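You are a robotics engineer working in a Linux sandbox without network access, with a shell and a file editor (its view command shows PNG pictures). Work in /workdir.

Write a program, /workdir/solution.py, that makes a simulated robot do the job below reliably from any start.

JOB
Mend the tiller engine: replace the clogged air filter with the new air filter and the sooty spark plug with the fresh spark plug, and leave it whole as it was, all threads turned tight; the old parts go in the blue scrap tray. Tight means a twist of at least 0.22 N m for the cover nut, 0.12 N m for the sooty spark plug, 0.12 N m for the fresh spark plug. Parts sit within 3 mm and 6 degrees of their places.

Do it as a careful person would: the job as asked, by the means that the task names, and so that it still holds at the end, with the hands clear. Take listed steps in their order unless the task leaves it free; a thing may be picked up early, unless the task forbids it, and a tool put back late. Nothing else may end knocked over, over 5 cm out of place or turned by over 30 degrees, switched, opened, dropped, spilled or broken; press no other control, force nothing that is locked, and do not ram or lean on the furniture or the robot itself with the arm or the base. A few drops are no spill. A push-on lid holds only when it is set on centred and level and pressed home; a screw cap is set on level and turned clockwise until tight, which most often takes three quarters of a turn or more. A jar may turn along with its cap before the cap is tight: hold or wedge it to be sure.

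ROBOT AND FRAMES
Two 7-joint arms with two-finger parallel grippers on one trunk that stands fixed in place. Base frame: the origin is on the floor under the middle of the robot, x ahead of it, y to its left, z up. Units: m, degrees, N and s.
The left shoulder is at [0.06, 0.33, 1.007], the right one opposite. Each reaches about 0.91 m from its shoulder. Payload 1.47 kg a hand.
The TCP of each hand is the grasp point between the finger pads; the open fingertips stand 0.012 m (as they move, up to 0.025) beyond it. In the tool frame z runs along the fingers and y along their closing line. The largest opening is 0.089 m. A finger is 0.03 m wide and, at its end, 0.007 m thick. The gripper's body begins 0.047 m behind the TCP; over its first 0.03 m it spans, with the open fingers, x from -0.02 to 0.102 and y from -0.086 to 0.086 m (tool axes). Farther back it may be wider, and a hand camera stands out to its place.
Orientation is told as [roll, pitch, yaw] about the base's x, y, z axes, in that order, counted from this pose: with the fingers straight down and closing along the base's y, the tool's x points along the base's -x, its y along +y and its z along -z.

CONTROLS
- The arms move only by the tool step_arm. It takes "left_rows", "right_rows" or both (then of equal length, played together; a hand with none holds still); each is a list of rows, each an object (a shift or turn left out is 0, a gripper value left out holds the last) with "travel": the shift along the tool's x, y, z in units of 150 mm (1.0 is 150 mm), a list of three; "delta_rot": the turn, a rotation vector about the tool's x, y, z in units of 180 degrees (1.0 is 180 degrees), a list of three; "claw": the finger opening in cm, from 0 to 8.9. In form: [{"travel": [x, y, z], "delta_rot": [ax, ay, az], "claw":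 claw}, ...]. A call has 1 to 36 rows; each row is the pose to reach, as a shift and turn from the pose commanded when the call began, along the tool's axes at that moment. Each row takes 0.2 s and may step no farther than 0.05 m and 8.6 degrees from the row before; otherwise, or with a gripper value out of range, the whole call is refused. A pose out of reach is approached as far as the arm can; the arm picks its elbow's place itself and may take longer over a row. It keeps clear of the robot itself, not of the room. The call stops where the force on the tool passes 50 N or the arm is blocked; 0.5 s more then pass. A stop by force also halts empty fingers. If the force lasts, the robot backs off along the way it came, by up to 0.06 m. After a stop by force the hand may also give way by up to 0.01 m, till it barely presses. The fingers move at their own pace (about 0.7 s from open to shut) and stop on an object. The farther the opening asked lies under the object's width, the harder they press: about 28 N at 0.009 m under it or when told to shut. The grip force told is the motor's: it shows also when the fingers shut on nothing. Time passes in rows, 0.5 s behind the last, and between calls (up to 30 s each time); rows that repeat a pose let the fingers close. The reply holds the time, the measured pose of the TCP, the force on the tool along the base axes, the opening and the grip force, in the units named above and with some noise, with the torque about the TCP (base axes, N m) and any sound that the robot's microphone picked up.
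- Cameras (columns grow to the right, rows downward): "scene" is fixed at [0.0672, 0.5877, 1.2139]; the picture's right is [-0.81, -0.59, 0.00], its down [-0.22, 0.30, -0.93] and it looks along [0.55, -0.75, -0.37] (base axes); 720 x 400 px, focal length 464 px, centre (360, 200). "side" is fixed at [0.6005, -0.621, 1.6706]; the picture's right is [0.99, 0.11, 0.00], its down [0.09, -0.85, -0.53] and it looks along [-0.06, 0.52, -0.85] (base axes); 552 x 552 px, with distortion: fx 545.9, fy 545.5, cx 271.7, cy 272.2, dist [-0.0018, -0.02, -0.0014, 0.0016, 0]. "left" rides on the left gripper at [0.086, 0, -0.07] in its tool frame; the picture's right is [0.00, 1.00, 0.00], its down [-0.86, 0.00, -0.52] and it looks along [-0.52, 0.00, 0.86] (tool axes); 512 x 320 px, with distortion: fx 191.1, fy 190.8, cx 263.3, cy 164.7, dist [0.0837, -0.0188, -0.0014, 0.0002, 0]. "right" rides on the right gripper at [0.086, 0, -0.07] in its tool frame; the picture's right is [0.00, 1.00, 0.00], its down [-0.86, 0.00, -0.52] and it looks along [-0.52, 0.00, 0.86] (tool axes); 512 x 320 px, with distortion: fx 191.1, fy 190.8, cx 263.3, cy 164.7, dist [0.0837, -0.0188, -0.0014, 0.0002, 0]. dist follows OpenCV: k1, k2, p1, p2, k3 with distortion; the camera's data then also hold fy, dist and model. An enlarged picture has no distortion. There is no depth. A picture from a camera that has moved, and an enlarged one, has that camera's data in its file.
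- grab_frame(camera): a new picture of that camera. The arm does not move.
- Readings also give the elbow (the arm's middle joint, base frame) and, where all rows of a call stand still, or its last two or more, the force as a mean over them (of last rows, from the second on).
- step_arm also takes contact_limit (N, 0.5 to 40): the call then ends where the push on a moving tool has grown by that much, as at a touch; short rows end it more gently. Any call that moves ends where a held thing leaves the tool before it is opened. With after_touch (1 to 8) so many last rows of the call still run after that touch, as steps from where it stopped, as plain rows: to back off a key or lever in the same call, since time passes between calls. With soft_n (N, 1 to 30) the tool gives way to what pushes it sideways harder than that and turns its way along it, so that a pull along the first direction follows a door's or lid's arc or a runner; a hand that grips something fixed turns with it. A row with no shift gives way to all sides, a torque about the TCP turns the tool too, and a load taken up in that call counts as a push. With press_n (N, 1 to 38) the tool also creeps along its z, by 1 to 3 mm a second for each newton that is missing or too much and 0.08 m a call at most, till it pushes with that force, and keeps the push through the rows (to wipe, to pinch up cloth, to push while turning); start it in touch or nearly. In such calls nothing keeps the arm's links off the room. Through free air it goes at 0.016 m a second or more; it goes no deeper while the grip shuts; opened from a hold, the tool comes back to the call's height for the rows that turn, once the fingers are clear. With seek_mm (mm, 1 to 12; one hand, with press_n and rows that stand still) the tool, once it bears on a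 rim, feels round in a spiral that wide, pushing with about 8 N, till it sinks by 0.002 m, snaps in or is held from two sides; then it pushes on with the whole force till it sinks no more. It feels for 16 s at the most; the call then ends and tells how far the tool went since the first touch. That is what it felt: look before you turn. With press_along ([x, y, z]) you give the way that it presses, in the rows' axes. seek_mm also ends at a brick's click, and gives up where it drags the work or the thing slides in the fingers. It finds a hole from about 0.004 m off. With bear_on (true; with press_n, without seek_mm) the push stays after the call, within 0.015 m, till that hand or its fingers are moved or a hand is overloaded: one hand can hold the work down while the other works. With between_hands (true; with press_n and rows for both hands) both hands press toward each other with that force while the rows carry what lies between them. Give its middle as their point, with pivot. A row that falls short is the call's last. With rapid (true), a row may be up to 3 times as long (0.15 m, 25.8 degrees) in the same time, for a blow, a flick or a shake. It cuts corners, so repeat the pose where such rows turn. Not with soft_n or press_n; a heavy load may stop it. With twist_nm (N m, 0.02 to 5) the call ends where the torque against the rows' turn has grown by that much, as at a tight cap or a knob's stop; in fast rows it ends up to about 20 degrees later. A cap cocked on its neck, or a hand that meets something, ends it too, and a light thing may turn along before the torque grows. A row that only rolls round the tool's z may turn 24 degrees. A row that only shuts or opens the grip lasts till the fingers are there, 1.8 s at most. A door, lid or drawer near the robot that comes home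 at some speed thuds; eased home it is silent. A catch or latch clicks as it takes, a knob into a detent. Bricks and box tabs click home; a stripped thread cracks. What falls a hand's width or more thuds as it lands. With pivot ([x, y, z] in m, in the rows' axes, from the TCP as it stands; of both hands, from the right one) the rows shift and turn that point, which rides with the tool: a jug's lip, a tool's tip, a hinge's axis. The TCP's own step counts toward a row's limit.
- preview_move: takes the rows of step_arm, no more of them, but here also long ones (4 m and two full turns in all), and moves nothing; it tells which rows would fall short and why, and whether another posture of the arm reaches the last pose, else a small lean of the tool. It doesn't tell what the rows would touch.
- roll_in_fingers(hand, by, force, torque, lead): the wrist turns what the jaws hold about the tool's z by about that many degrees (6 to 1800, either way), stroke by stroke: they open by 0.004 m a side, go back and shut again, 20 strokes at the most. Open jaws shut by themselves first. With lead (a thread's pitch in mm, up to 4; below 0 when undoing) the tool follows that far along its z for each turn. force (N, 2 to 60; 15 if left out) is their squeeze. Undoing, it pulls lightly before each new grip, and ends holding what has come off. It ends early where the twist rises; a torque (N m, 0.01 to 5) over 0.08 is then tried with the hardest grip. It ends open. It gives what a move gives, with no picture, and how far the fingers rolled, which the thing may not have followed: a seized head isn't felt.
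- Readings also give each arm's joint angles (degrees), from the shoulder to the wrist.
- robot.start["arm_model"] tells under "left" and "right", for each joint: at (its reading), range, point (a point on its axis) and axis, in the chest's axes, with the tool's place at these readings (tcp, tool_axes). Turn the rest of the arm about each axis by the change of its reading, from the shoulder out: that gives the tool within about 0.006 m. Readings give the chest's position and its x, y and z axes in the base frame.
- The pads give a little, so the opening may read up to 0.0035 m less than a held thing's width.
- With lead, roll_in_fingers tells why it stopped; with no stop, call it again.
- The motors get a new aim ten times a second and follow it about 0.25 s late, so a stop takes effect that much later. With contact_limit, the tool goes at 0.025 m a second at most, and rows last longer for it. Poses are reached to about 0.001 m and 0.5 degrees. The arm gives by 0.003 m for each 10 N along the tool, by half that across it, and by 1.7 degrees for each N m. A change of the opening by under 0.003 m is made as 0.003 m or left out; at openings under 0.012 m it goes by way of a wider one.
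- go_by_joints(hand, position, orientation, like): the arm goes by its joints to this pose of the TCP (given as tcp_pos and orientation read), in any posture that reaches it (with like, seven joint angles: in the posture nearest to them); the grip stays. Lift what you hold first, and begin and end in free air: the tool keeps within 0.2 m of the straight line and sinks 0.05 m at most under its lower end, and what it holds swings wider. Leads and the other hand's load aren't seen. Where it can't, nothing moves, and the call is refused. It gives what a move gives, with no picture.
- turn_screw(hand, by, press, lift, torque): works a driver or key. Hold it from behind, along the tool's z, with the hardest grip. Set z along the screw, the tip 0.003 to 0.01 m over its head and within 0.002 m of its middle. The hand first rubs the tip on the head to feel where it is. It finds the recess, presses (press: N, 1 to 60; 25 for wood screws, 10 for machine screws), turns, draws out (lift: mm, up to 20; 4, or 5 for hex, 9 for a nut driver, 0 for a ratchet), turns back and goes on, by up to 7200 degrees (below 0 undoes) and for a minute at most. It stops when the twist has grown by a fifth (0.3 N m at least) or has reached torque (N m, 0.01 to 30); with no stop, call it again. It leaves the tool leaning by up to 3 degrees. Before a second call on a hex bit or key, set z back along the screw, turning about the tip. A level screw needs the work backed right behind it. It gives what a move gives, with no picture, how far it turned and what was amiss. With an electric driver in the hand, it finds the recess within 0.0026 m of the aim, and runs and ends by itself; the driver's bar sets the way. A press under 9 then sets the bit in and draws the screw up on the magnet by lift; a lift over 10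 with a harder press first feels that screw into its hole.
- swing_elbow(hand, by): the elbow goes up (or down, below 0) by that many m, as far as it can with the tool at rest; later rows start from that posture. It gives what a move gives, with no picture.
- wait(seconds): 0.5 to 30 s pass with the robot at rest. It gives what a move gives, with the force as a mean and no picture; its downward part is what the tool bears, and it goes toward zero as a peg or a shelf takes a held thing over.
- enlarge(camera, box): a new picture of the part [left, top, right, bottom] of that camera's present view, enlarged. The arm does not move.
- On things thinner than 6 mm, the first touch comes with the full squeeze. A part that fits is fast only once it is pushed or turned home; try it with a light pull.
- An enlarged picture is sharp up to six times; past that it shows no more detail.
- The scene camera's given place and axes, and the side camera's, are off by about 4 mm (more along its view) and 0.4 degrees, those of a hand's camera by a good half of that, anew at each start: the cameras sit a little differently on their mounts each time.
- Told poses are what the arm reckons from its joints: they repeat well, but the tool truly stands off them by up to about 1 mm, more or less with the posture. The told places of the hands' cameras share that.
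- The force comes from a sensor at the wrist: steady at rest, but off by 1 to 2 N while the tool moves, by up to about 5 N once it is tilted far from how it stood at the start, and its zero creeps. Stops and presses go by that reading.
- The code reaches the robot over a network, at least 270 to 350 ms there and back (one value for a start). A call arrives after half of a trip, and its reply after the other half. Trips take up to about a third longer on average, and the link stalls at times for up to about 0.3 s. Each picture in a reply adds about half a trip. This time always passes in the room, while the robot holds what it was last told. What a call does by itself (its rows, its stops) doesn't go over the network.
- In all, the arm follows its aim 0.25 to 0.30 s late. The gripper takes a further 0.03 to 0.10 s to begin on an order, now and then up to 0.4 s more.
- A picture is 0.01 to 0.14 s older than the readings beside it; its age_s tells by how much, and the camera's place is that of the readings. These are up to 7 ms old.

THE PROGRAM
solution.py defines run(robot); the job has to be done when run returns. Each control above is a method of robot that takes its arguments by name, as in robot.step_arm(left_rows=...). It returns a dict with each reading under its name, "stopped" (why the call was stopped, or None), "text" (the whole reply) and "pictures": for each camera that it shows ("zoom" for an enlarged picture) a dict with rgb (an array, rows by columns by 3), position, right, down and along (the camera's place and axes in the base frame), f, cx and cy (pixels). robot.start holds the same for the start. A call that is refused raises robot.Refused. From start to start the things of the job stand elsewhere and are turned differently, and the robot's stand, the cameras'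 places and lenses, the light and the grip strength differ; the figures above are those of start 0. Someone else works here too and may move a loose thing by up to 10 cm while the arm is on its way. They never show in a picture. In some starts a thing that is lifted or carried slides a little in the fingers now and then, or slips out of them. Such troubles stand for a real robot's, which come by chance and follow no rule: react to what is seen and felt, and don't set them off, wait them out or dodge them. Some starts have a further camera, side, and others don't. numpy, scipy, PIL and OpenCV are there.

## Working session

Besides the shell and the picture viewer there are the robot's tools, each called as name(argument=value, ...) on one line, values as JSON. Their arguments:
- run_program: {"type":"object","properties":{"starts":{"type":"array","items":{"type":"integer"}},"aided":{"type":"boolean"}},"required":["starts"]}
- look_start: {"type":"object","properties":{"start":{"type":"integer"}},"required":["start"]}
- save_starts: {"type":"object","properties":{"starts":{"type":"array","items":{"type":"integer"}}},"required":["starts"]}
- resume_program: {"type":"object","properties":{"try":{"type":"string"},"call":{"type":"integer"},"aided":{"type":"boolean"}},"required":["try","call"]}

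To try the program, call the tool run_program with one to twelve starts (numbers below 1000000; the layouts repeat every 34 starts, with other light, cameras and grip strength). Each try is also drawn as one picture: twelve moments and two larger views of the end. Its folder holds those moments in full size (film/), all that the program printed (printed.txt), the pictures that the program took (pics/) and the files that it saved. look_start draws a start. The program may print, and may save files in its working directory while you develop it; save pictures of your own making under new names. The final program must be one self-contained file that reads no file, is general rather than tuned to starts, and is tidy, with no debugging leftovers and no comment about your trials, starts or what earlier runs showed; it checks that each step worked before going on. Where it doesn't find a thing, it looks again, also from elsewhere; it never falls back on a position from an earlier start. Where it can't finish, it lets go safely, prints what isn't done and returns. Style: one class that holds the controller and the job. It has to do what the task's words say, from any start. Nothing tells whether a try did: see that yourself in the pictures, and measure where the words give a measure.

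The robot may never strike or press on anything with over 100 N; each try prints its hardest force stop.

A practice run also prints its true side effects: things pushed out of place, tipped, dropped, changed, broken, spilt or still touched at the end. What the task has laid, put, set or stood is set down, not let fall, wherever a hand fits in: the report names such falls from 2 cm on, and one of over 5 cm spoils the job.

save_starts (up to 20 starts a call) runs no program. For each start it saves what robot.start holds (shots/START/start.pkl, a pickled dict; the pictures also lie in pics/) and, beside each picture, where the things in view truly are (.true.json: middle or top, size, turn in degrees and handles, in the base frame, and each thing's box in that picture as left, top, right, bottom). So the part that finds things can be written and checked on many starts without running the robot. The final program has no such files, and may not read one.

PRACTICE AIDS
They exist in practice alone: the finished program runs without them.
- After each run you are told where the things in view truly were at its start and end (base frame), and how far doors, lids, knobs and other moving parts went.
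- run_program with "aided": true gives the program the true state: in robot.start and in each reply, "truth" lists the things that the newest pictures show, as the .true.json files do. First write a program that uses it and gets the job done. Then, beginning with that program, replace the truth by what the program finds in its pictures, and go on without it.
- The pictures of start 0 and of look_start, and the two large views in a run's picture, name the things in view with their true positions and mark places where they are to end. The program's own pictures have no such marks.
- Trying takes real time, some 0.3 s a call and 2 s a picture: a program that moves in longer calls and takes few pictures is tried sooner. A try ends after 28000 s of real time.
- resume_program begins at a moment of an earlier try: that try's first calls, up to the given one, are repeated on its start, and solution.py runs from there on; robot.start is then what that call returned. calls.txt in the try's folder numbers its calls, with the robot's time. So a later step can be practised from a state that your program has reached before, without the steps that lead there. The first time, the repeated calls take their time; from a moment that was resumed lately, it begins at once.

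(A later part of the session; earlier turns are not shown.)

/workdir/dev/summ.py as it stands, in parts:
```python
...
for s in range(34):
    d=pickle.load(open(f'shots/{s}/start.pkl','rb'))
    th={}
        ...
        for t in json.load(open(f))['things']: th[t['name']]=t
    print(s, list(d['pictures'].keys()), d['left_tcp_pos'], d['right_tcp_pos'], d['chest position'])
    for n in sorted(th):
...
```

```bash
cd /workdir; cat > dev/mont.py <<'E'
import pickle, cv2, numpy as np, sys
cam=sys.argv[1]; ss=[int(a) for a in sys.argv[3:]]
ims=[]
for s in ss:
    d=pickle.load(open(f'shots/{s}/start.pkl','rb'))
    im=d['pictures'][cam]['rgb'][:,:,::-1].copy()
    cv2.putText(im,str(s),(5,25),0,0.9,(0,255,255),2)
    ims.append(im)
h=max(i.shape[0] for i in ims); w=max(i.shape[1] for i in ims)
n=3
rows=(len(ims)+n-1)//n
M=np.zeros((rows*h,n*w,3),np.uint8)
for k,i in enumerate(ims):
    M[(k//n)*h:(k//n)*h+i.shape[0],(k%n)*w:(k%n)*w+i.shape[1]]=i
cv2.imwrite(sys.argv[2],M)
E
python3 dev/mont.py scene dev/m1.png 1 2 3 4 5 7 10 29 30 31 32 33; python3 dev/mont.py side dev/m2.png 1 2 3 5 7 29 30 31 33
python3 -c "
import pickle
for s in range(34):
    d=pickle.load(open(f'shots/{s}/start.pkl','rb'))
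    print(s,[(c,p['rgb'].shape[:2],p['f'],p['position'].round(2).tolist() if c in('scene','side') else (p['cx'],p['cy'],p['dist'][:2].tolist())) for c,p in d['pictures'].items() if c!='left'])
"
```

```text
0 [('scene', (400, 720), 464.1, [0.07, 0.59, 1.21]), ('right', (320, 512), 191.1, (263.3, 164.7, [0.0837, -0.0188])), ('side', (552, 552), 545.9, [0.6, -0.62, 1.67])]
1 [('scene', (400, 720), 465.0, [0.21, -0.68, 1.31]), ('right', (320, 512), 191.1, (263.3, 164.7, [0.0837, -0.0188])), ('side', (552, 552), 526.2, [0.48, 0.68, 1.53])]
2 [('scene', (400, 720), 508.1, [0.19, -0.65, 1.24]), ('right', (320, 512), 191.1, (263.3, 164.7, [0.0837, -0.0188])), ('side', (552, 552), 745.0, [0.28, -0.84, 2.27])]
3 [('scene', (400, 720), 494.0, [-0.03, -0.56, 1.17]), ('right', (320, 512), 191.1, (263.3, 164.7, [0.0837, -0.0188])), ('side', (552, 552), 532.8, [0.5, 0.82, 1.44])]
4 [('scene', (400, 720), 522.3, [0.12, -0.62, 1.31]), ('right', (320, 512), 191.1, (263.3, 164.7, [0.0837, -0.0188])), ('side', (552, 552), 605.4, [0.42, 0.6, 1.69])]
5 [('scene', (400, 720), 418.2, [0.31, 0.62, 1.32]), ('right', (320, 512), 191.1, (263.3, 164.7, [0.0837, -0.0188])), ('side', (552, 552), 680.4, [0.24, -0.69, 1.38])]
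6 [('scene', (400, 720), 412.5, [0.27, -0.75, 1.24]), ('right', (320, 512), 191.1, (263.3, 164.7, [0.0837, -0.0188])), ('side', (552, 552), 522.8, [0.53, 0.73, 1.4])]
7 [('scene', (400, 720), 549.5, [-0.01, -0.88, 1.29]), ('right', (320, 512), 191.1, (263.3, 164.7, [0.0837, -0.0188])), ('side', (552, 552), 745.0, [0.48, 1.01, 1.77])]
8 [('scene', (400, 720), 549.5, [-0.04, -0.82, 1.4]), ('right', (320, 512), 191.1, (263.3, 164.7, [0.0837, -0.0188])), ('side', (552, 552), 527.9, [0.56, 0.76, 1.51])]
9 [('scene', (400, 720), 416.8, [0.26, -0.67, 1.21]), ('right', (320, 512), 191.1, (263.3, 164.7, [0.0837, -0.0188])), ('side', (552, 552), 745.0, [0.0, -1.13, 1.84])]
10 [('scene', (400, 720), 420.9, [0.45, -0.73, 1.3]), ('right', (320, 512), 191.1, (263.3, 164.7, [0.0837, -0.0188])), ('side', (552, 552), 745.0, [0.2, -1.1, 2.03])]
11 [('scene', (400, 720), 416.4, [0.13, 0.75, 1.3]), ('right', (320, 512), 191.1, (263.3, 164.7, [0.0837, -0.0188])), ('side', (552, 552), 745.0, [-0.11, 1.21, 1.9])]
12 [('scene', (400, 720), 409.2, [0.12, 0.69, 1.2]), ('right', (320, 512), 191.1, (263.3, 164.7, [0.0837, -0.0188])), ('side', (552, 552), 563.7, [0.48, -0.55, 1.69])]
13 [('scene', (400, 720), 453.1, [0.09, 0.83, 1.2]), ('right', (320, 512), 191.1, (263.3, 164.7, [0.0837, -0.0188])), ('side', (552, 552), 549.3, [0.27, -0.65, 1.42])]
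14 [('scene', (400, 720), 549.5, [0.14, -0.94, 1.44]), ('right', (320, 512), 191.1, (263.3, 164.7, [0.0837, -0.0188])), ('side', (552, 552), 562.3, [0.25, 0.64, 1.54])]
15 [('scene', (400, 720), 410.6, [0.47, 0.81, 1.2]), ('right', (320, 512), 191.1, (263.3, 164.7, [0.0837, -0.0188])), ('side', (552, 552), 745.0, [0.19, 0.62, 1.95])]
16 [('scene', (400, 720), 549.5, [0.0, 1.07, 1.39]), ('right', (320, 512), 191.1, (263.3, 164.7, [0.0837, -0.0188])), ('side', (552, 552), 638.2, [0.37, -0.63, 1.5])]
17 [('scene', (400, 720), 549.5, [0.15, -1.14, 1.28]), ('right', (320, 512), 191.1, (263.3, 164.7, [0.0837, -0.0188])), ('side', (552, 552), 544.1, [0.34, -0.53, 1.69])]
18 [('scene', (400, 720), 535.4, [0.01, -0.68, 1.15]), ('right', (320, 512), 191.1, (263.3, 164.7, [0.0837, -0.0188])), ('side', (552, 552), 595.8, [0.36, 0.66, 1.65])]
19 [('scene', (400, 720), 523.1, [0.38, -0.83, 1.32]), ('right', (320, 512), 191.1, (263.3, 164.7, [0.0837, -0.0188])), ('side', (552, 552), 745.0, [0.18, -0.79, 1.9])]
20 [('scene', (400, 720), 441.6, [0.3, -0.94, 1.28]), ('right', (320, 512), 191.1, (263.3, 164.7, [0.0837, -0.0188])), ('side', (552, 552), 745.0, [0.17, -0.9, 1.89])]
21 [('scene', (400, 720), 515.0, [0.24, -0.78, 1.18]), ('right', (320, 512), 191.1, (263.3, 164.7, [0.0837, -0.0188])), ('side', (552, 552), 745.0, [0.02, 0.79, 1.73])]
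22 [('scene', (400, 720), 404.2, [0.26, 0.73, 1.23]), ('right', (320, 512), 191.1, (263.3, 164.7, [0.0837, -0.0188])), ('side', (552, 552), 731.0, [0.3, -0.53, 1.57])]
23 [('scene', (400, 720), 434.9, [0.14, 0.75, 1.11]), ('right', (320, 512), 191.1, (263.3, 164.7, [0.0837, -0.0188])), ('side', (552, 552), 745.0, [0.32, -0.78, 1.91])]
24 [('scene', (400, 720), 463.1, [0.24, -0.69, 1.22]), ('right', (320, 512), 191.1, (263.3, 164.7, [0.0837, -0.0188])), ('side', (552, 552), 745.0, [0.11, 0.85, 1.8])]
25 [('scene', (400, 720), 549.5, [0.06, -1.05, 1.44]), ('right', (320, 512), 191.1, (263.3, 164.7, [0.0837, -0.0188])), ('side', (552, 552), 635.5, [0.5, -0.55, 1.67])]
26 [('scene', (400, 720), 412.6, [0.16, -0.65, 1.23]), ('right', (320, 512), 191.1, (263.3, 164.7, [0.0837, -0.0188])), ('side', (552, 552), 745.0, [0.29, -0.78, 1.81])]
27 [('scene', (400, 720), 413.7, [0.09, -0.57, 1.16]), ('right', (320, 512), 191.1, (263.3, 164.7, [0.0837, -0.0188])), ('side', (552, 552), 745.0, [-0.11, -1.1, 1.79])]
28 [('scene', (400, 720), 524.0, [-0.03, -0.62, 1.28]), ('right', (320, 512), 191.1, (263.3, 164.7, [0.0837, -0.0188])), ('side', (552, 552), 494.9, [0.34, 0.81, 1.52])]
29 [('scene', (400, 720), 549.5, [0.31, -1.12, 1.48]), ('right', (320, 512), 191.1, (263.3, 164.7, [0.0837, -0.0188])), ('side', (552, 552), 519.8, [0.41, -0.48, 1.74])]
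30 [('scene', (400, 720), 549.5, [0.34, -0.83, 1.42]), ('right', (320, 512), 191.1, (263.3, 164.7, [0.0837, -0.0188])), ('side', (552, 552), 597.3, [0.51, -0.27, 1.65])]
31 [('scene', (400, 720), 467.5, [0.0, -0.86, 1.16]), ('right', (320, 512), 191.1, (263.3, 164.7, [0.0837, -0.0188])), ('side', (552, 552), 745.0, [-0.25, -1.36, 1.79])]
32 [('scene', (400, 720), 549.5, [0.25, -0.92, 1.42]), ('right', (320, 512), 191.1, (263.3, 164.7, [0.0837, -0.0188])), ('side', (552, 552), 530.0, [0.44, 0.78, 1.47])]
33 [('scene', (400, 720), 549.5, [-0.06, -1.34, 1.56]), ('right', (320, 512), 191.1, (263.3, 164.7, [0.0837, -0.0188])), ('side', (552, 552), 648.3, [0.5, -0.6, 1.56])]
```

View /workdir/dev/m1.png

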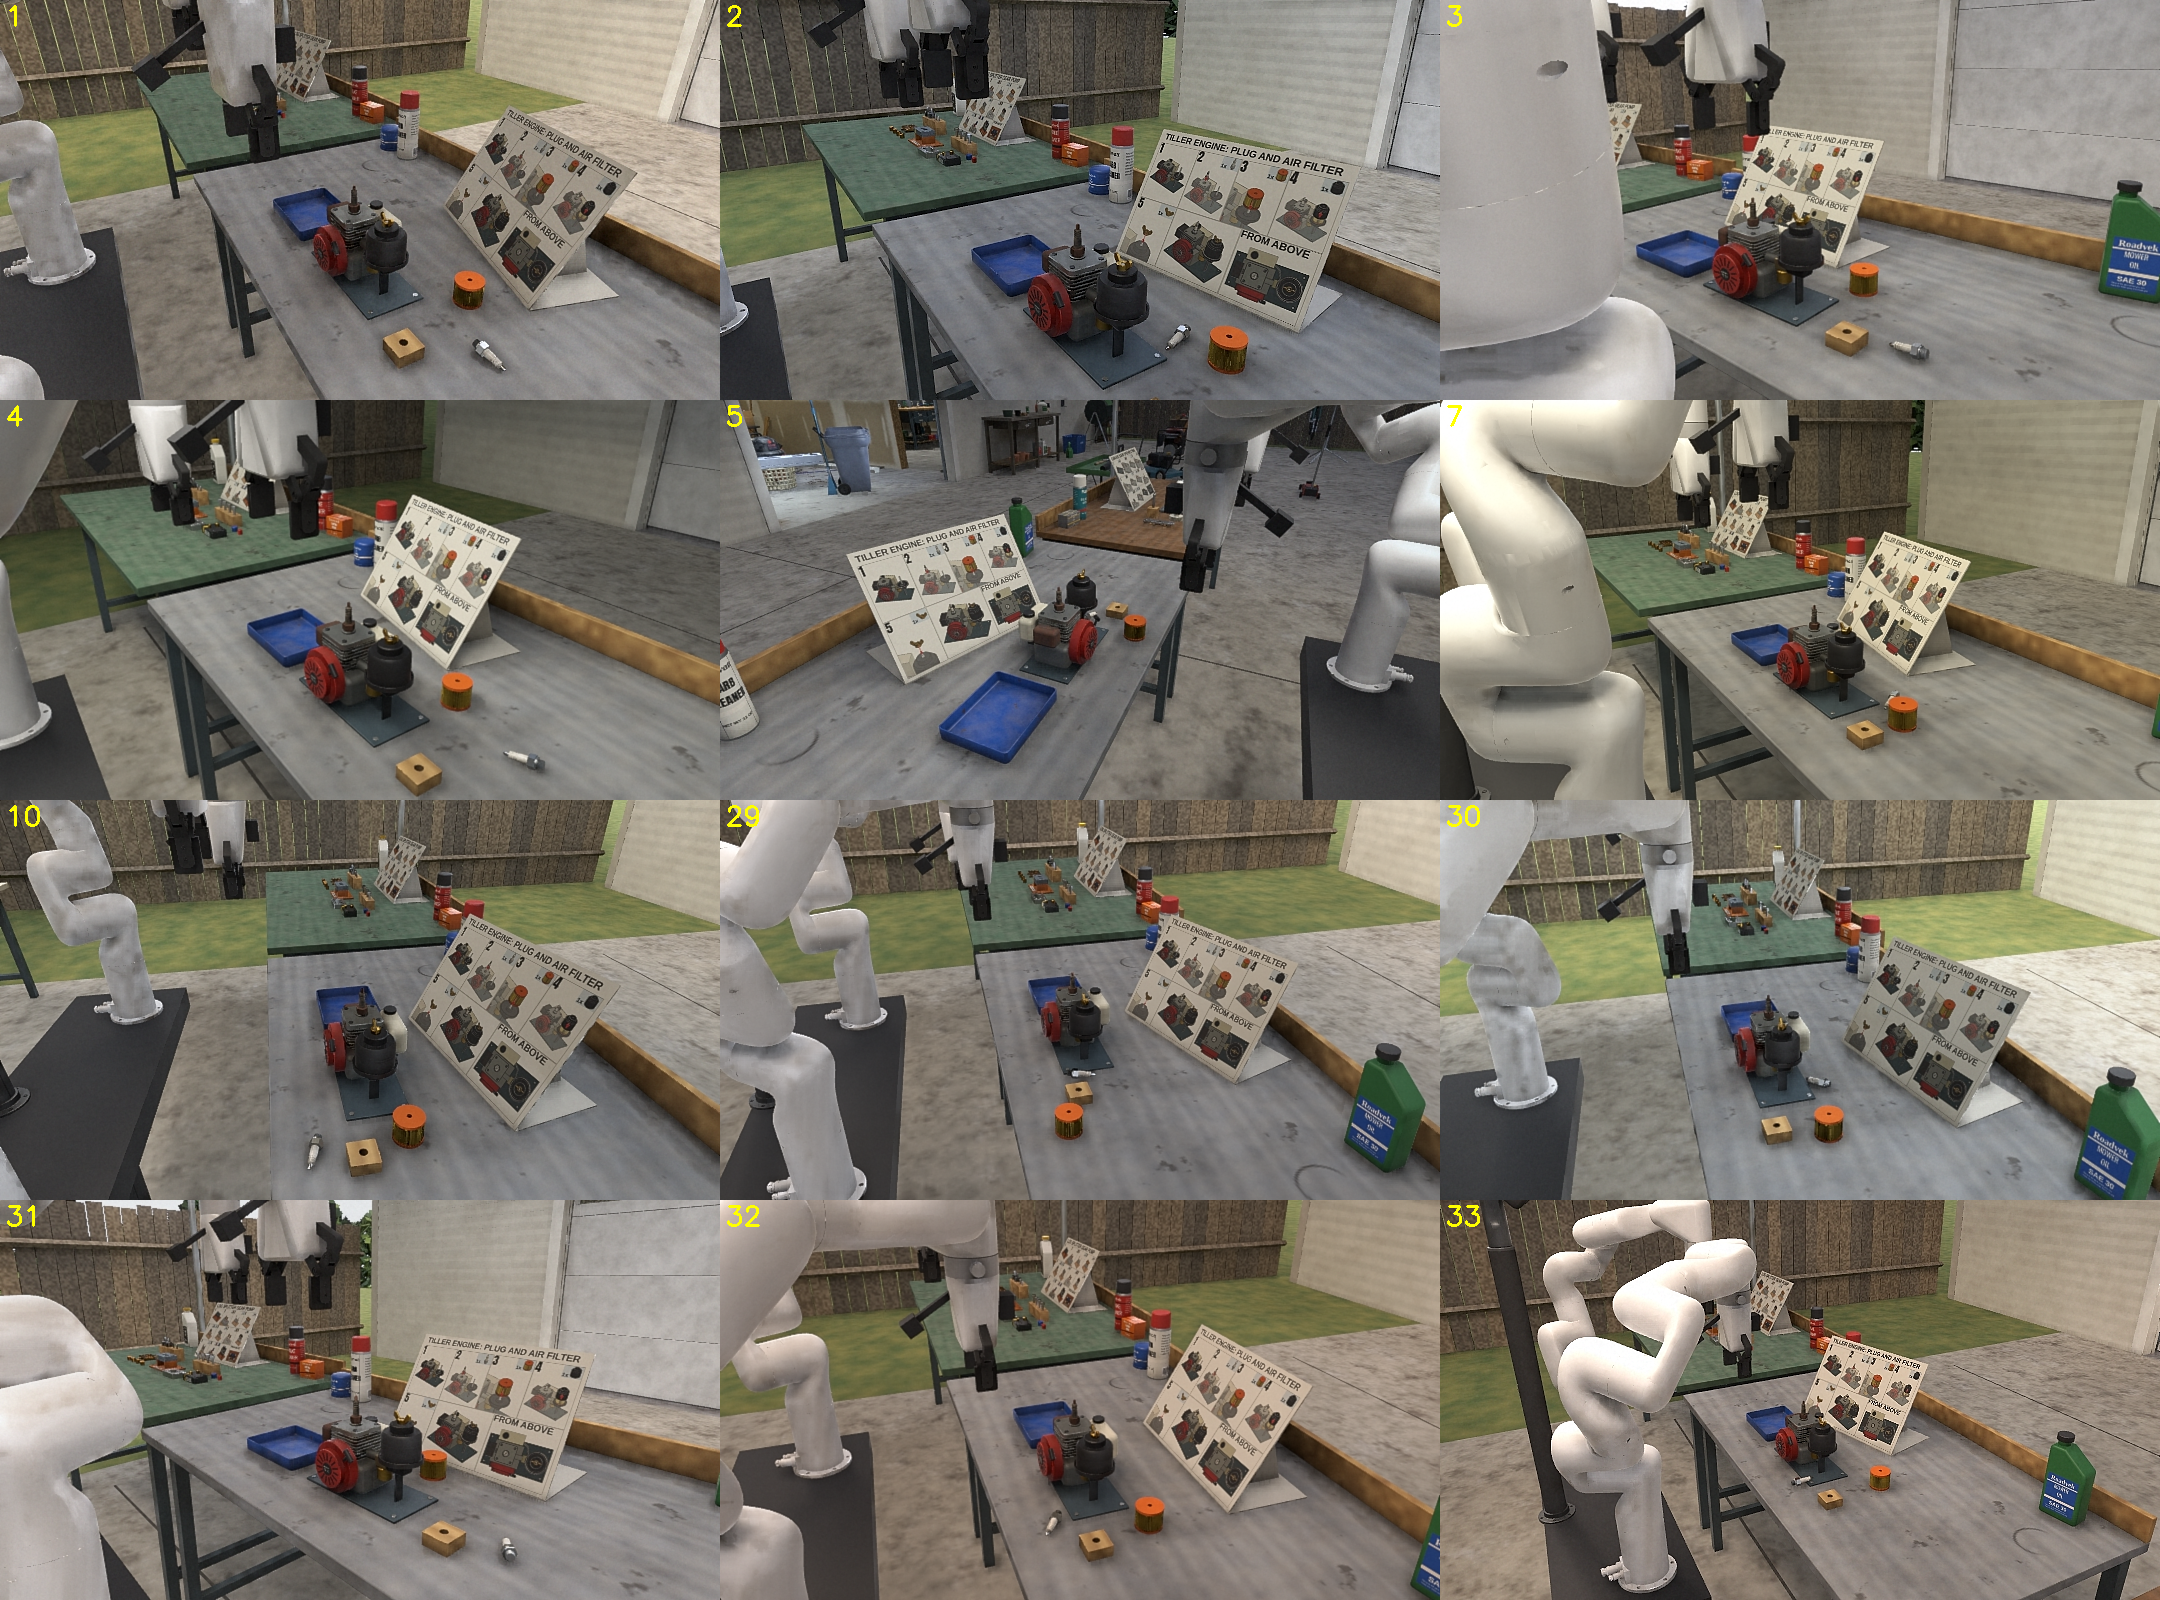

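View /workdir/dev/m2.png

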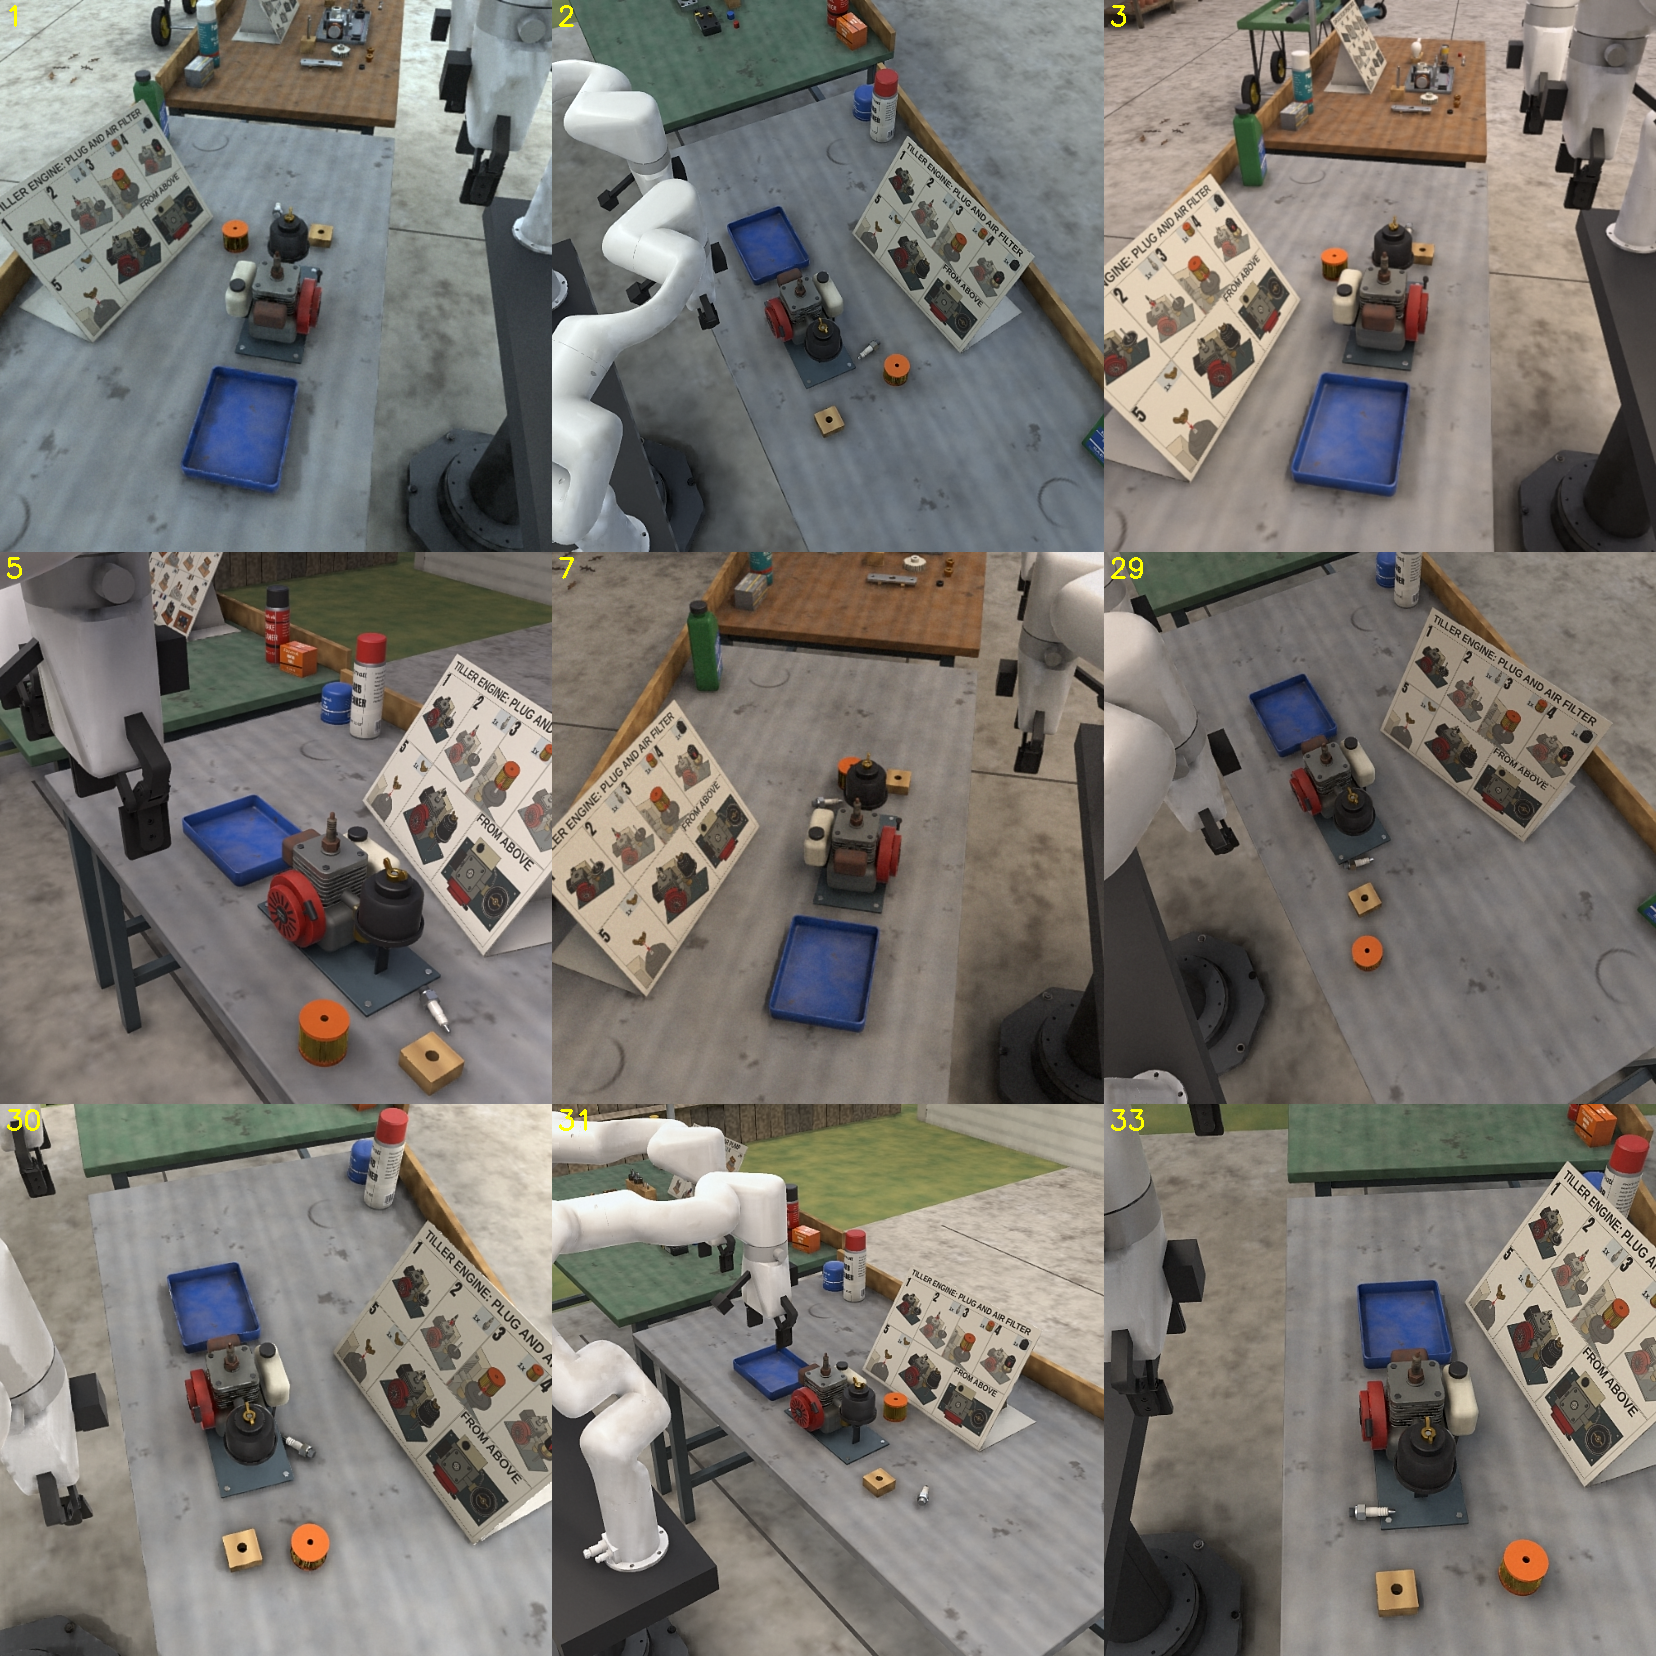

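```bash
cd /workdir; cat > dev/base.py <<'E'
import numpy as np, cv2
from scipy.spatial.transform import Rotation as Rot
R0 = np.diag([-1.0, 1.0, -1.0])
def ori2R(o): return Rot.from_euler('xyz', o, degrees=True).as_matrix() @ R0
def R2ori(R): return Rot.from_matrix(R @ R0).as_euler('xyz', degrees=True)
def down(yaw): return ori2R([0, 0, yaw])
class Base:
    def __init__(s, robot):
        s.r = robot; s.last = robot.start
        s.cmd = {h: s.pose(h) for h in ('left', 'right')}
        s.truth = {}
        s.note(robot.start)
    def note(s, rep):
        if 'left_tcp_pos' in rep: s.last = rep
        tr = rep.get('truth')
        if tr:
            if isinstance(tr, dict): tr = tr.get('things', tr)
            for t in tr: s.truth[t['name']] = t
        return rep
    def pose(s, h): return np.array(s.last[h + '_tcp_pos']), ori2R(s.last[h + '_orientation'])
    def sync(s, h): s.cmd[h] = s.pose(h)
    def move(s, h, p=None, R=None, claw=None, step=0.04, rstep=8.0, hold=0, **kw):
        p0, Ra = s.cmd[h]
        p = p0 if p is None else np.array(p, float); R = Ra if R is None else R
        rv = Rot.from_matrix(Ra.T @ R).as_rotvec()
        n = max(1, int(np.ceil(max(np.linalg.norm(p - p0) / step, np.degrees(np.linalg.norm(rv)) / rstep))))
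        poses = [(p0 + (p - p0) * k / n, Ra @ Rot.from_rotvec(rv * k / n).as_matrix()) for k in range(1, n + 1)]
        poses += [poses[-1]] * hold
        while poses:
            part, poses = poses[:36], poses[36:]
            pc, Rc = s.cmd[h]
            rows = []
            for q, Q in part:
                row = {'travel': (Rc.T @ (q - pc) / 0.15).tolist(), 'delta_rot': (Rot.from_matrix(Rc.T @ Q).as_rotvec() / np.pi).tolist()}
                if claw is not None: row['claw'] = claw * 100
                rows.append(row)
            rep = s.note(s.r.step_arm(**{h + '_rows': rows}, **kw))
            if rep['stopped'] or 'press_n' in kw or 'soft_n' in kw:
                s.sync(h); break
            s.cmd[h] = part[-1]
        return rep
    def show(s, h, tag=''):
        l = s.last
        print(tag, 't', l['time_s'], l[h + '_tcp_pos'], l[h + '_orientation'], 'F', l[h + '_wrist_force'], 'M', l[h + '_moment'], 'w', l[h + '_width'], 'g', l[h + '_grasp_force'], 'stop', l['stopped'], 'q', l[h + '_joint angles'])
def project(pic, P):
    d = np.atleast_2d(P) - pic['position']
    x = d @ pic['right'] / (d @ pic['along']); y = d @ pic['down'] / (d @ pic['along'])
    if pic.get('dist') is not None:
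        k1, k2, p1, p2, k3 = pic['dist']; r2 = x * x + y * y
        g = 1 + k1 * r2 + k2 * r2 ** 2 + k3 * r2 ** 3
        x, y = x * g + 2 * p1 * x * y + p2 * (r2 + 2 * x * x), y * g + p1 * (r2 + 2 * y * y) + 2 * p2 * x * y
    return np.stack([pic['cx'] + pic['f'] * x, pic['cy'] + pic.get('fy', pic['f']) * y], -1)
def box_at(pic, P, rad):
    u, v = project(pic, P)[0]
    r = rad * pic['f'] / np.dot(np.array(P) - pic['position'], pic['along'])
    H, W = pic['rgb'].shape[:2]
    return [int(max(0, u - r)), int(max(0, v - r)), int(min(W, u + r)), int(min(H, v + r))]
E
cat > dev/e1.py <<'E'
def run(robot):
    import os; print(os.getcwd(), os.listdir('.'))
    b = Base(robot)
    print(robot.start.keys()); print(robot.start.get('truth'))
    sc = robot.start['pictures']['scene']
    r = robot.enlarge(camera='scene', box=[380, 110, 660, 340]); print(r['text'], {k: {a: (v if a != 'rgb' else v.shape) for a, v in p.items()} for k, p in r['pictures'].items()})
    T = b.truth
    for n, rad in (('cover nut', 0.05), ('sooty spark plug', 0.05), ('fresh spark plug', 0.05), ('new air filter', 0.05)):
        r = robot.enlarge(camera='scene', box=box_at(sc, T[n]['centre'], rad))
    c = np.array(T['cover nut']['centre'])
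    r = b.move('right', c + [0, 0, 0.07], down(0)); print(r['text'], r['pictures'].keys())
    r = robot.grab_frame(camera='right'); print(r['text'], r.keys()); pic = r['pictures']['right']
    r = robot.enlarge(camera='right', box=box_at(pic, c, 0.04)); print(r['text'], {k: {a: (v if a != 'rgb' else v.shape) for a, v in p.items()} for k, p in r['pictures'].items()})
    r = robot.enlarge(camera='right', box=box_at(pic, T['sooty spark plug']['centre'], 0.05))
    c = np.array(T['fresh spark plug']['centre'])
    r = b.move('right', c + [0, -0.02, 0.22], down(0))
    pic = robot.grab_frame(camera='right')['pictures']['right']
    r = robot.enlarge(camera='right', box=box_at(pic, c, 0.05))
E
cat dev/base.py dev/e1.py > solution.py
```

```text
(no output)
```

run_program(starts=[2], aided=true)

```text
start 2: the program ran to its end; ended at 10 s after 12 calls; force stops 0; side effects: none; picture: runs/003_start2/film.png
truly, at the start (base frame, m): new air filter middle [0.735, -0.227, 0.764], turned 100.0 degrees; air cleaner cover middle [0.6, -0.132, 0.865], turned -90.0 degrees; fresh spark plug middle [0.706, -0.149, 0.749], turned -75.0 degrees; cover nut middle [0.6, -0.132, 0.909], turned -90.0 degrees; sooty spark plug middle [0.6, -0.012, 0.895], turned -90.0 degrees; blue scrap tray top [0.61, 0.22, 0.744], turned -90.0 degrees
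truly, at the end (base frame, m): new air filter middle [0.735, -0.227, 0.764], turned 100.0 degrees; air cleaner cover middle [0.6, -0.132, 0.865], turned -90.0 degrees; fresh spark plug middle [0.706, -0.149, 0.749], turned -75.0 degrees; cover nut middle [0.6, -0.132, 0.909], turned -90.0 degrees; sooty spark plug middle [0.6, -0.012, 0.895], turned -90.0 degrees; blue scrap tray top [0.61, 0.22, 0.744], turned -90.0 degrees; leaflet middle [0.952, -0.019, 0.873], turned -80.0 degrees
, 'right_orientation', 'right_wrist_force', 'right_moment', 'right_width', 'right_grasp_force', 'right_joint angles', 'right_elbow', 'chest position', 'chest axes', 'truth', 'pictures', 'arm_model'])
[{'name': 'new air filter', 'centre': [0.735, -0.227, 0.764], 'size': [0.056, 0.055, 0.048], 'yaw': 100.0, 'tilt': 0, 'foot_top_z': [0.74, 0.788]}, {'name': 'air cleaner cover', 'centre': [0.6, -0.132, 0.865], 'size': [0.074, 0.074, 0.067], 'yaw': -90.0, 'tilt': 0, 'foot_top_z': [0.832, 0.899]}, {'name': 'fresh spark plug', 'centre': [0.706, -0.149, 0.749], 'size': [0.024, 0.021, 0.064], 'yaw': -75.0, 'tilt': 98, 'foot_top_z': [0.734, 0.764]}, {'name': 'cover nut', 'centre': [0.6, -0.132, 0.909], 'size': [0.038, 0.018, 0.02], 'yaw': -90.0, 'tilt': 0, 'foot_top_z': [0.899, 0.919]}, {'name': 'sooty spark plug', 'centre': [0.6, -0.012, 0.895], 'size': [0.024, 0.021, 0.064], 'yaw': -90.0, 'tilt': 0, 'foot_top_z': [0.863, 0.927]}, {'name': 'blue scrap tray', 'top': [0.61, 0.22, 0.744], 'size': [0.176, 0.136], 'yaw': -90.0}]
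1.74 times; it has an f, cx and cy of its own {'zoom': {'position': array([ 0.1882, -0.6477,  1.2413]), 'right': array([ 0.831 , -0.5563,  0.    ]), 'down': array([-0.1893, -0.2828, -0.9403]), 'along': array([ 0.5231,  0.7814, -0.3403]), 'f': 883.6, 'cx': 93.9, 'cy': 156.5, 'age_s': 0.066, 'rgb': (400, 720, 3)}}
time_s: 5.1
left_tcp_pos: [0.3753, 0.1099, 1.1362]
left_orientation: [0.1, 0.1, 0.0]
left_wrist_force: [0.0, 0.0, 0.0]
left_moment: [0.0, 0.01, 0.0]
left_width: 0.0888
left_grasp_force: 0.0
left_joint angles: [55.0, -17.3, -16.1, 105.9, -4.8, 90.9, -140.5]
left_elbow: [0.0502, 0.3701, 1.302]
right_tcp_pos: [0.6003, -0.1321, 0.9795]
right_orientation: [0.0, 0.1, 0.0]
right_wrist_force: [0.2, 0.0, -0.1]
right_moment: [0.0, 0.02, 0.0]
right_width: 0.0888
right_grasp_force: 0.1
right_joint angles: [45.2, 23.0, -31.2, 88.3, 12.3, 72.2, -167.7]
right_elbow: [0.1893, -0.239, 1.259]
right joints allow a turn about the tool's z of: [360.0, -10.0]
chest position: [-0.0, 0.0, 1.0069]
chest axes: [[1.0, 0.0, 0.0001], [0.0, 1.0, 0.0], [-0.0001, 0.0, 1.0]] dict_keys([])
taken dict_keys(['stopped', 'text', 'taken', 'truth', 'pictures'])
3.42 times; it has an f, cx and cy of its own {'zoom': {'position': array([ 0.5145, -0.1326,  1.0478]), 'right': array([ 2.e-04,  1.e+00, -1.e-03]), 'down': array([8.561e-01, 3.000e-04, 5.169e-01]), 'along': array([ 0.5169, -0.0009, -0.8561]), 'f': 653.1, 'cx': 255.3, 'cy': 155.3, 'age_s': 0.028, 'rgb': (320, 512, 3)}}
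```

```bash
cd /workdir; ls -R runs/003_start2; cat runs/003_start2/calls.txt; head -c 1500 runs/003_start2/printed.txt; cat > dev/tile.py <<'E'
import sys, cv2, numpy as np
out=sys.argv[1]; n=int(sys.argv[2]); sc=float(sys.argv[3]); fs=sys.argv[4:]
ims=[]
for f in fs:
    im=cv2.imread(f); im=cv2.resize(im,None,fx=sc,fy=sc,interpolation=cv2.INTER_CUBIC if sc>1 else cv2.INTER_AREA)
    p=f.split('/'); cv2.putText(im,(p[1].split('_start')[-1]+' ' if p[0]=='runs' else '')+p[-1][:-4],(3,14),0,0.5,(0,255,255),1); ims.append(im)
h=max(i.shape[0] for i in ims); w=max(i.shape[1] for i in ims)
M=np.zeros(((len(ims)+n-1)//n*h,n*w,3),np.uint8)
for k,i in enumerate(ims): M[(k//n)*h:(k//n)*h+i.shape[0],(k%n)*w:(k%n)*w+i.shape[1]]=i
cv2.imwrite(out,M)
E
python3 dev/tile.py dev/m1.png 3 1 $(ls runs/003_start2/pics/*.png | grep -v 000_)
```

```text
runs/003_start2:
calls.txt
film
film.png
pics
printed.txt
solution.py

runs/003_start2/film:
00_0s.png
01_0s.png
02_0s.png
03_5s.png
04_5s.png
05_5s.png
06_5s.png
07_5s.png
08_5s.png
09_10s.png
10_10s.png
11_10s.png

runs/003_start2/pics:
000_left.json
000_left.png
000_right.json
000_right.png
000_scene.json
000_scene.png
000_side.json
000_side.png
001_zoom.json
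001_zoom.png
002_zoom.json
002_zoom.png
003_zoom.json
003_zoom.png
004_zoom.json
004_zoom.png
005_zoom.json
005_zoom.png
008_right.json
008_right.png
009_zoom.json
009_zoom.png
010_zoom.json
010_zoom.png
012_right.json
012_right.png
013_zoom.json
013_zoom.png
1 0.2 s enlarge
2 0.8 s enlarge
3 1.4 s enlarge
4 1.9 s enlarge
5 2.4 s enlarge
6 5.1 s step_arm
7 5.5 s grab_frame
8 6.0 s enlarge
9 6.6 s enlarge
10 8.2 s step_arm
11 8.6 s grab_frame
12 9.2 s enlarge
/workdir/runs/003_start2 ['.link', 'solution.py', 'printed.txt', 'pics']
dict_keys(['stopped', 'text', 'time_s', 'left_tcp_pos', 'left_orientation', 'left_wrist_force', 'left_moment', 'left_width', 'left_grasp_force', 'left_joint angles', 'left_elbow', 'right_tcp_pos', 'right_orientation', 'right_wrist_force', 'right_moment', 'right_width', 'right_grasp_force', 'right_joint angles', 'right_elbow', 'chest position', 'chest axes', 'truth', 'pictures', 'arm_model'])
[{'name': 'new air filter', 'centre': [0.735, -0.227, 0.764], 'size': [0.056, 0.055, 0.048], 'yaw': 100.0, 'tilt': 0, 'foot_top_z': [0.74, 0.788]}, {'name': 'air cleaner cover', 'centre': [0.6, -0.132, 0.865], 'size': [0.074, 0.074, 0.067], 'yaw': -90.0, 'tilt': 0, 'foot_top_z': [0.832, 0.899]}, {'name': 'fresh spark plug', 'centre': [0.706, -0.149, 0.749], 'size': [0.024, 0.021, 0.064], 'yaw': -75.0, 'tilt': 98, 'foot_top_z': [0.734, 0.764]}, {'name': 'cover nut', 'centre': [0.6, -0.132, 0.909], 'size': [0.038, 0.018, 0.02], 'yaw': -90.0, 'tilt': 0, 'foot_top_z': [0.899, 0.919]}, {'name': 'sooty spark plug', 'centre': [0.6, -0.012, 0.895], 'size': [0.024, 0.021, 0.064], 'yaw': -90.0, 'tilt': 0, 'foot_top_z': [0.863, 0.927]}, {'name': 'blue scrap tray', 'top': [0.61, 0.22, 0.744], 'size': [0.176, 0.136], 'yaw': -90.0}]
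1.74 times; it has an f, cx and cy of its own {'zoom': {'position': array([ 0.1882, -0.6477,  1.2413]), 'right': array([ 0.831 , -0.5563,  0.    ]), 'down': array([-0.1893, -0.2828, -0.9403]), 'along':
```

View /workdir/dev/m1.png

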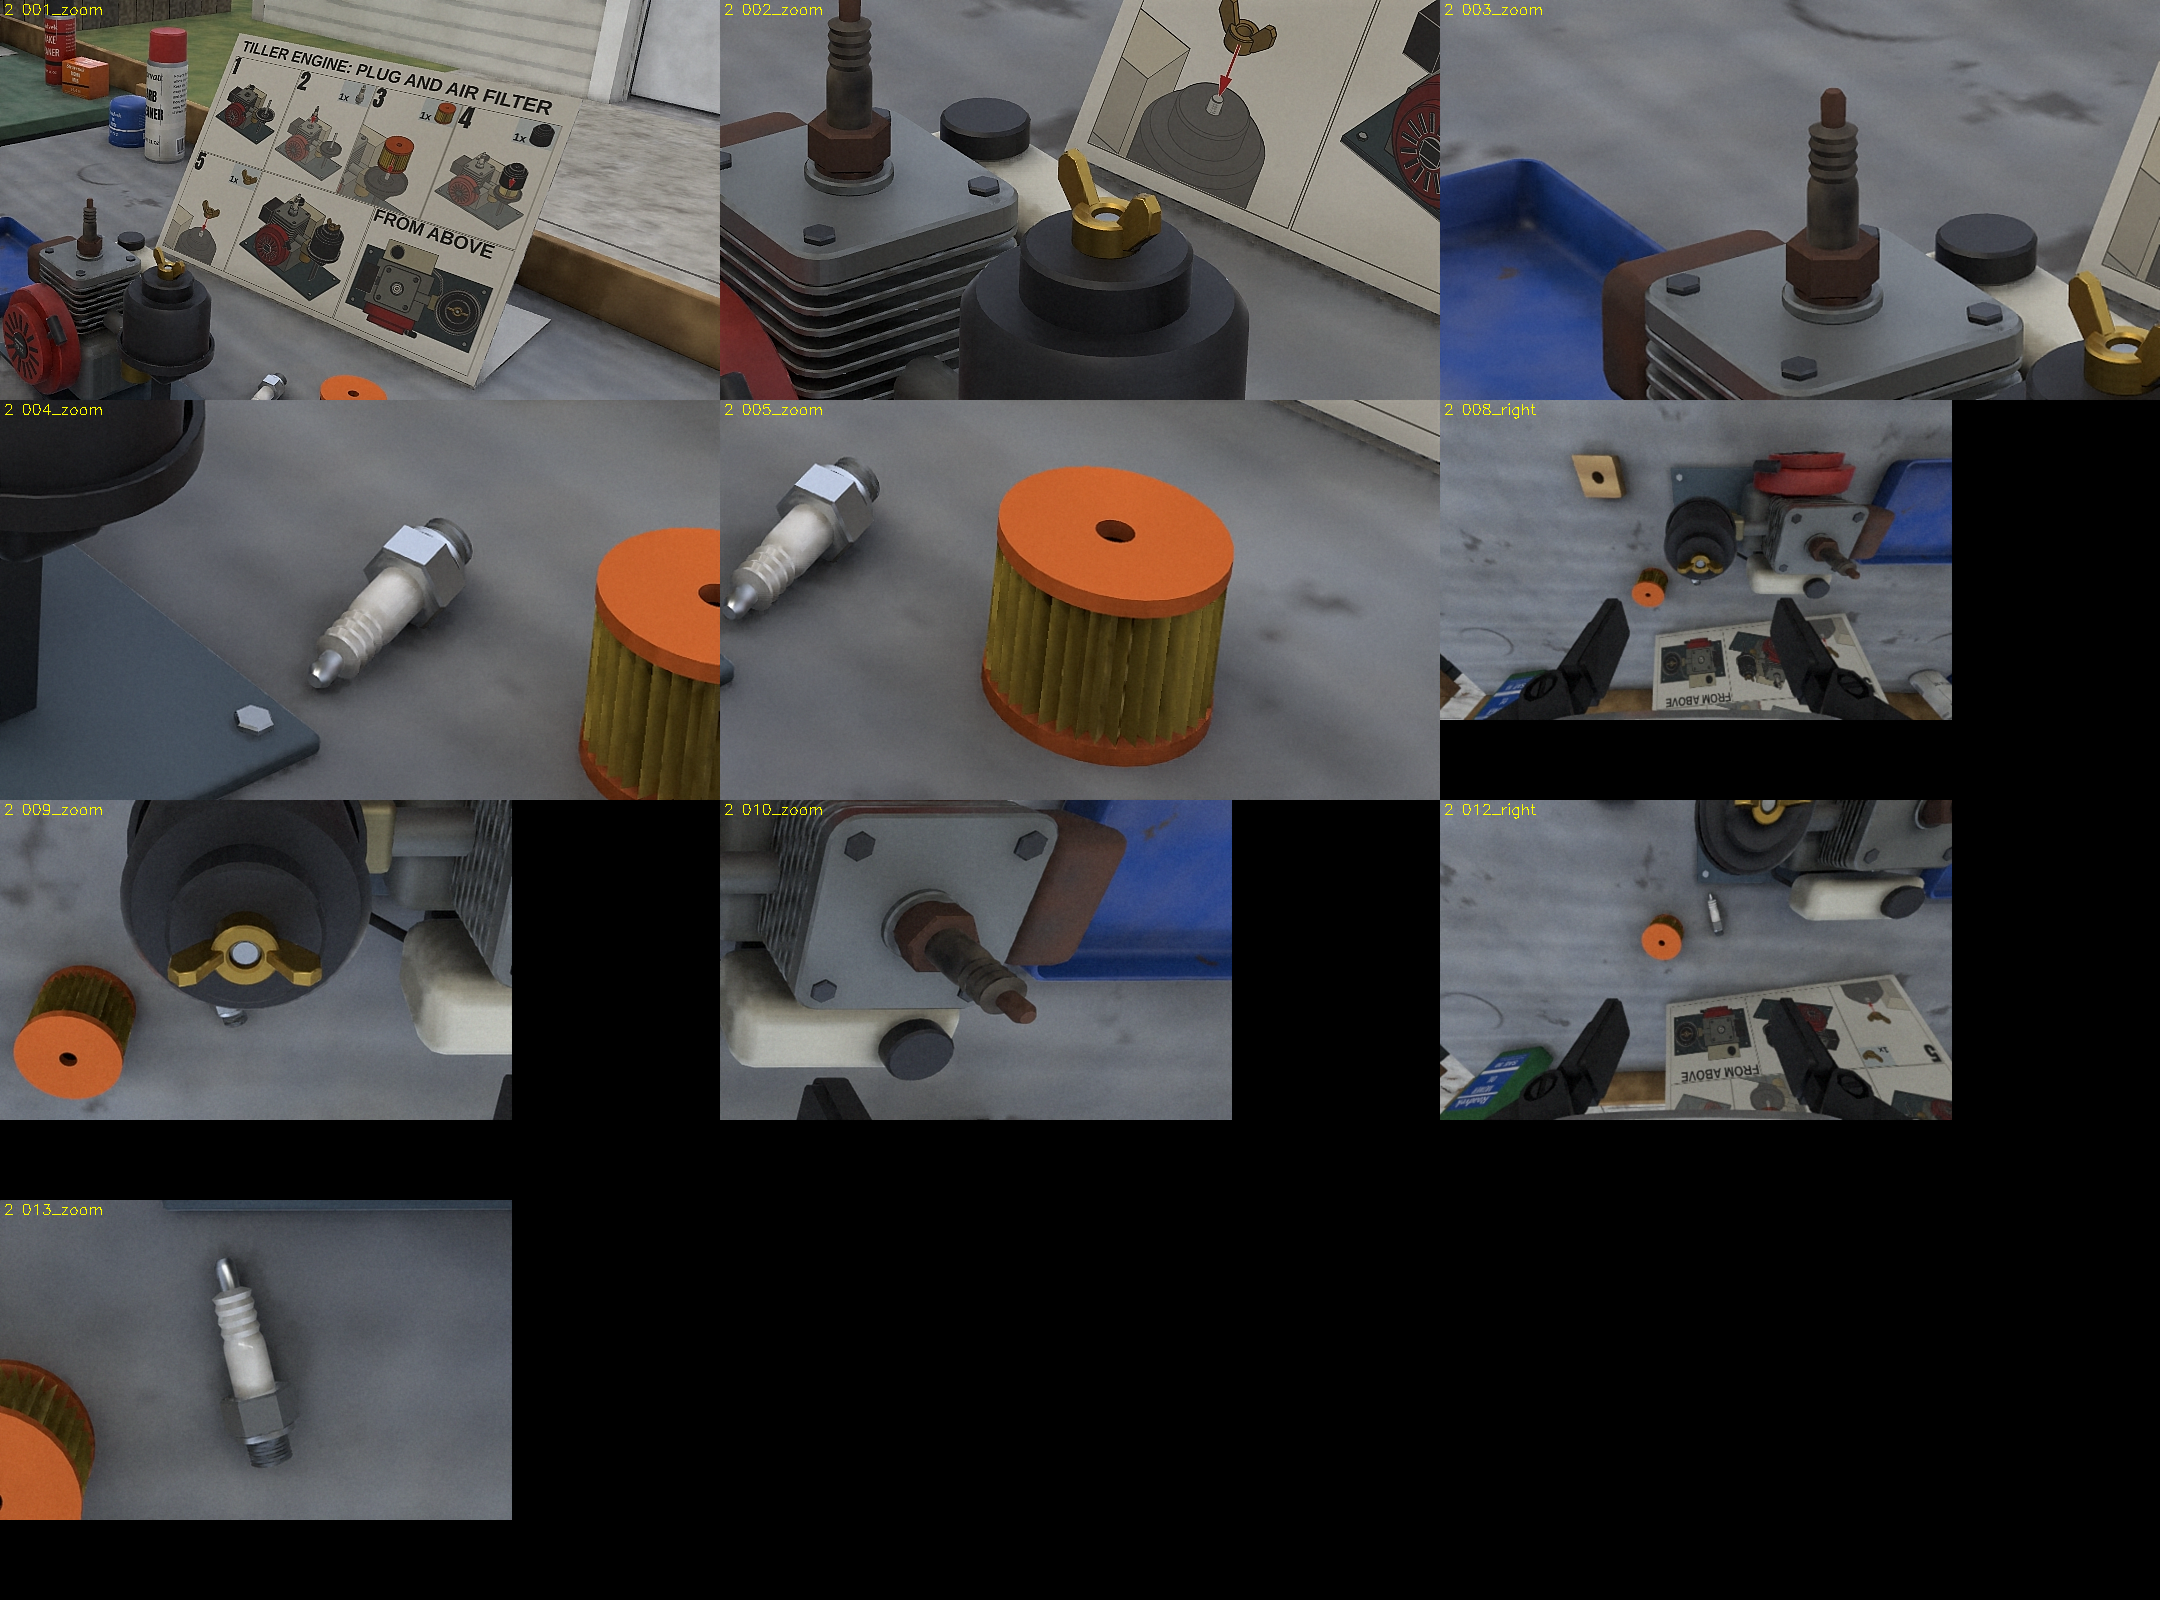

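```bash
cd /workdir; cat > dev/e2.py <<'E'
def run(robot):
    b = Base(robot); T = b.truth; h = 'right'
    c = np.array(T['cover nut']['centre'])
    print(robot.preview_move(right_rows=[{'travel': [-3, 0, 2.0]}]))
    print(robot.preview_move(right_rows=[{'travel': [-1, 0, 1.0]}]))
    b.move(h, [0.48, -0.42, 1.0], down(-60))
    for w in (0.0888, 0.07, 0.056, 0.04, 0.02, 0.0):
        b.move(h, [0.48, -0.42, 0.775], down(-60), claw=w, hold=3)
        b.move(h, [0.48, -0.42, 0.745], step=0.001, contact_limit=3); b.show(h, f'touch {w}')
        print(b.last['stopped'])
        b.move(h, [0.48, -0.42, 0.78])
    b.move(h, [0.48, -0.42, 1.0])
    b.move(h, c + [0, 0, 0.09], down(-90), claw=0.04); b.show(h)
    b.move(h, [c[0], c[1], 0.899 + 0.0265], step=0.01); b.show(h)
    b.move(h, claw=0.005, hold=4); b.show(h, 'grip')
    sc = robot.start['pictures']['scene']
    robot.enlarge(camera='scene', box=box_at(sc, c, 0.05))
    robot.grab_frame(camera='right')
    b.move(h, None, down(-80), rstep=3); b.show(h, 'undo'); print(b.last['text'])
    b.move(h, None, down(-60), rstep=5); b.show(h, 'undo')
    b.move(h, None, down(-30), rstep=5); b.show(h, 'undo')
    robot.enlarge(camera='scene', box=box_at(sc, c, 0.05)); print(b.truth)
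E
cat dev/base.py dev/e2.py > solution.py
```

```text
(no output)
```

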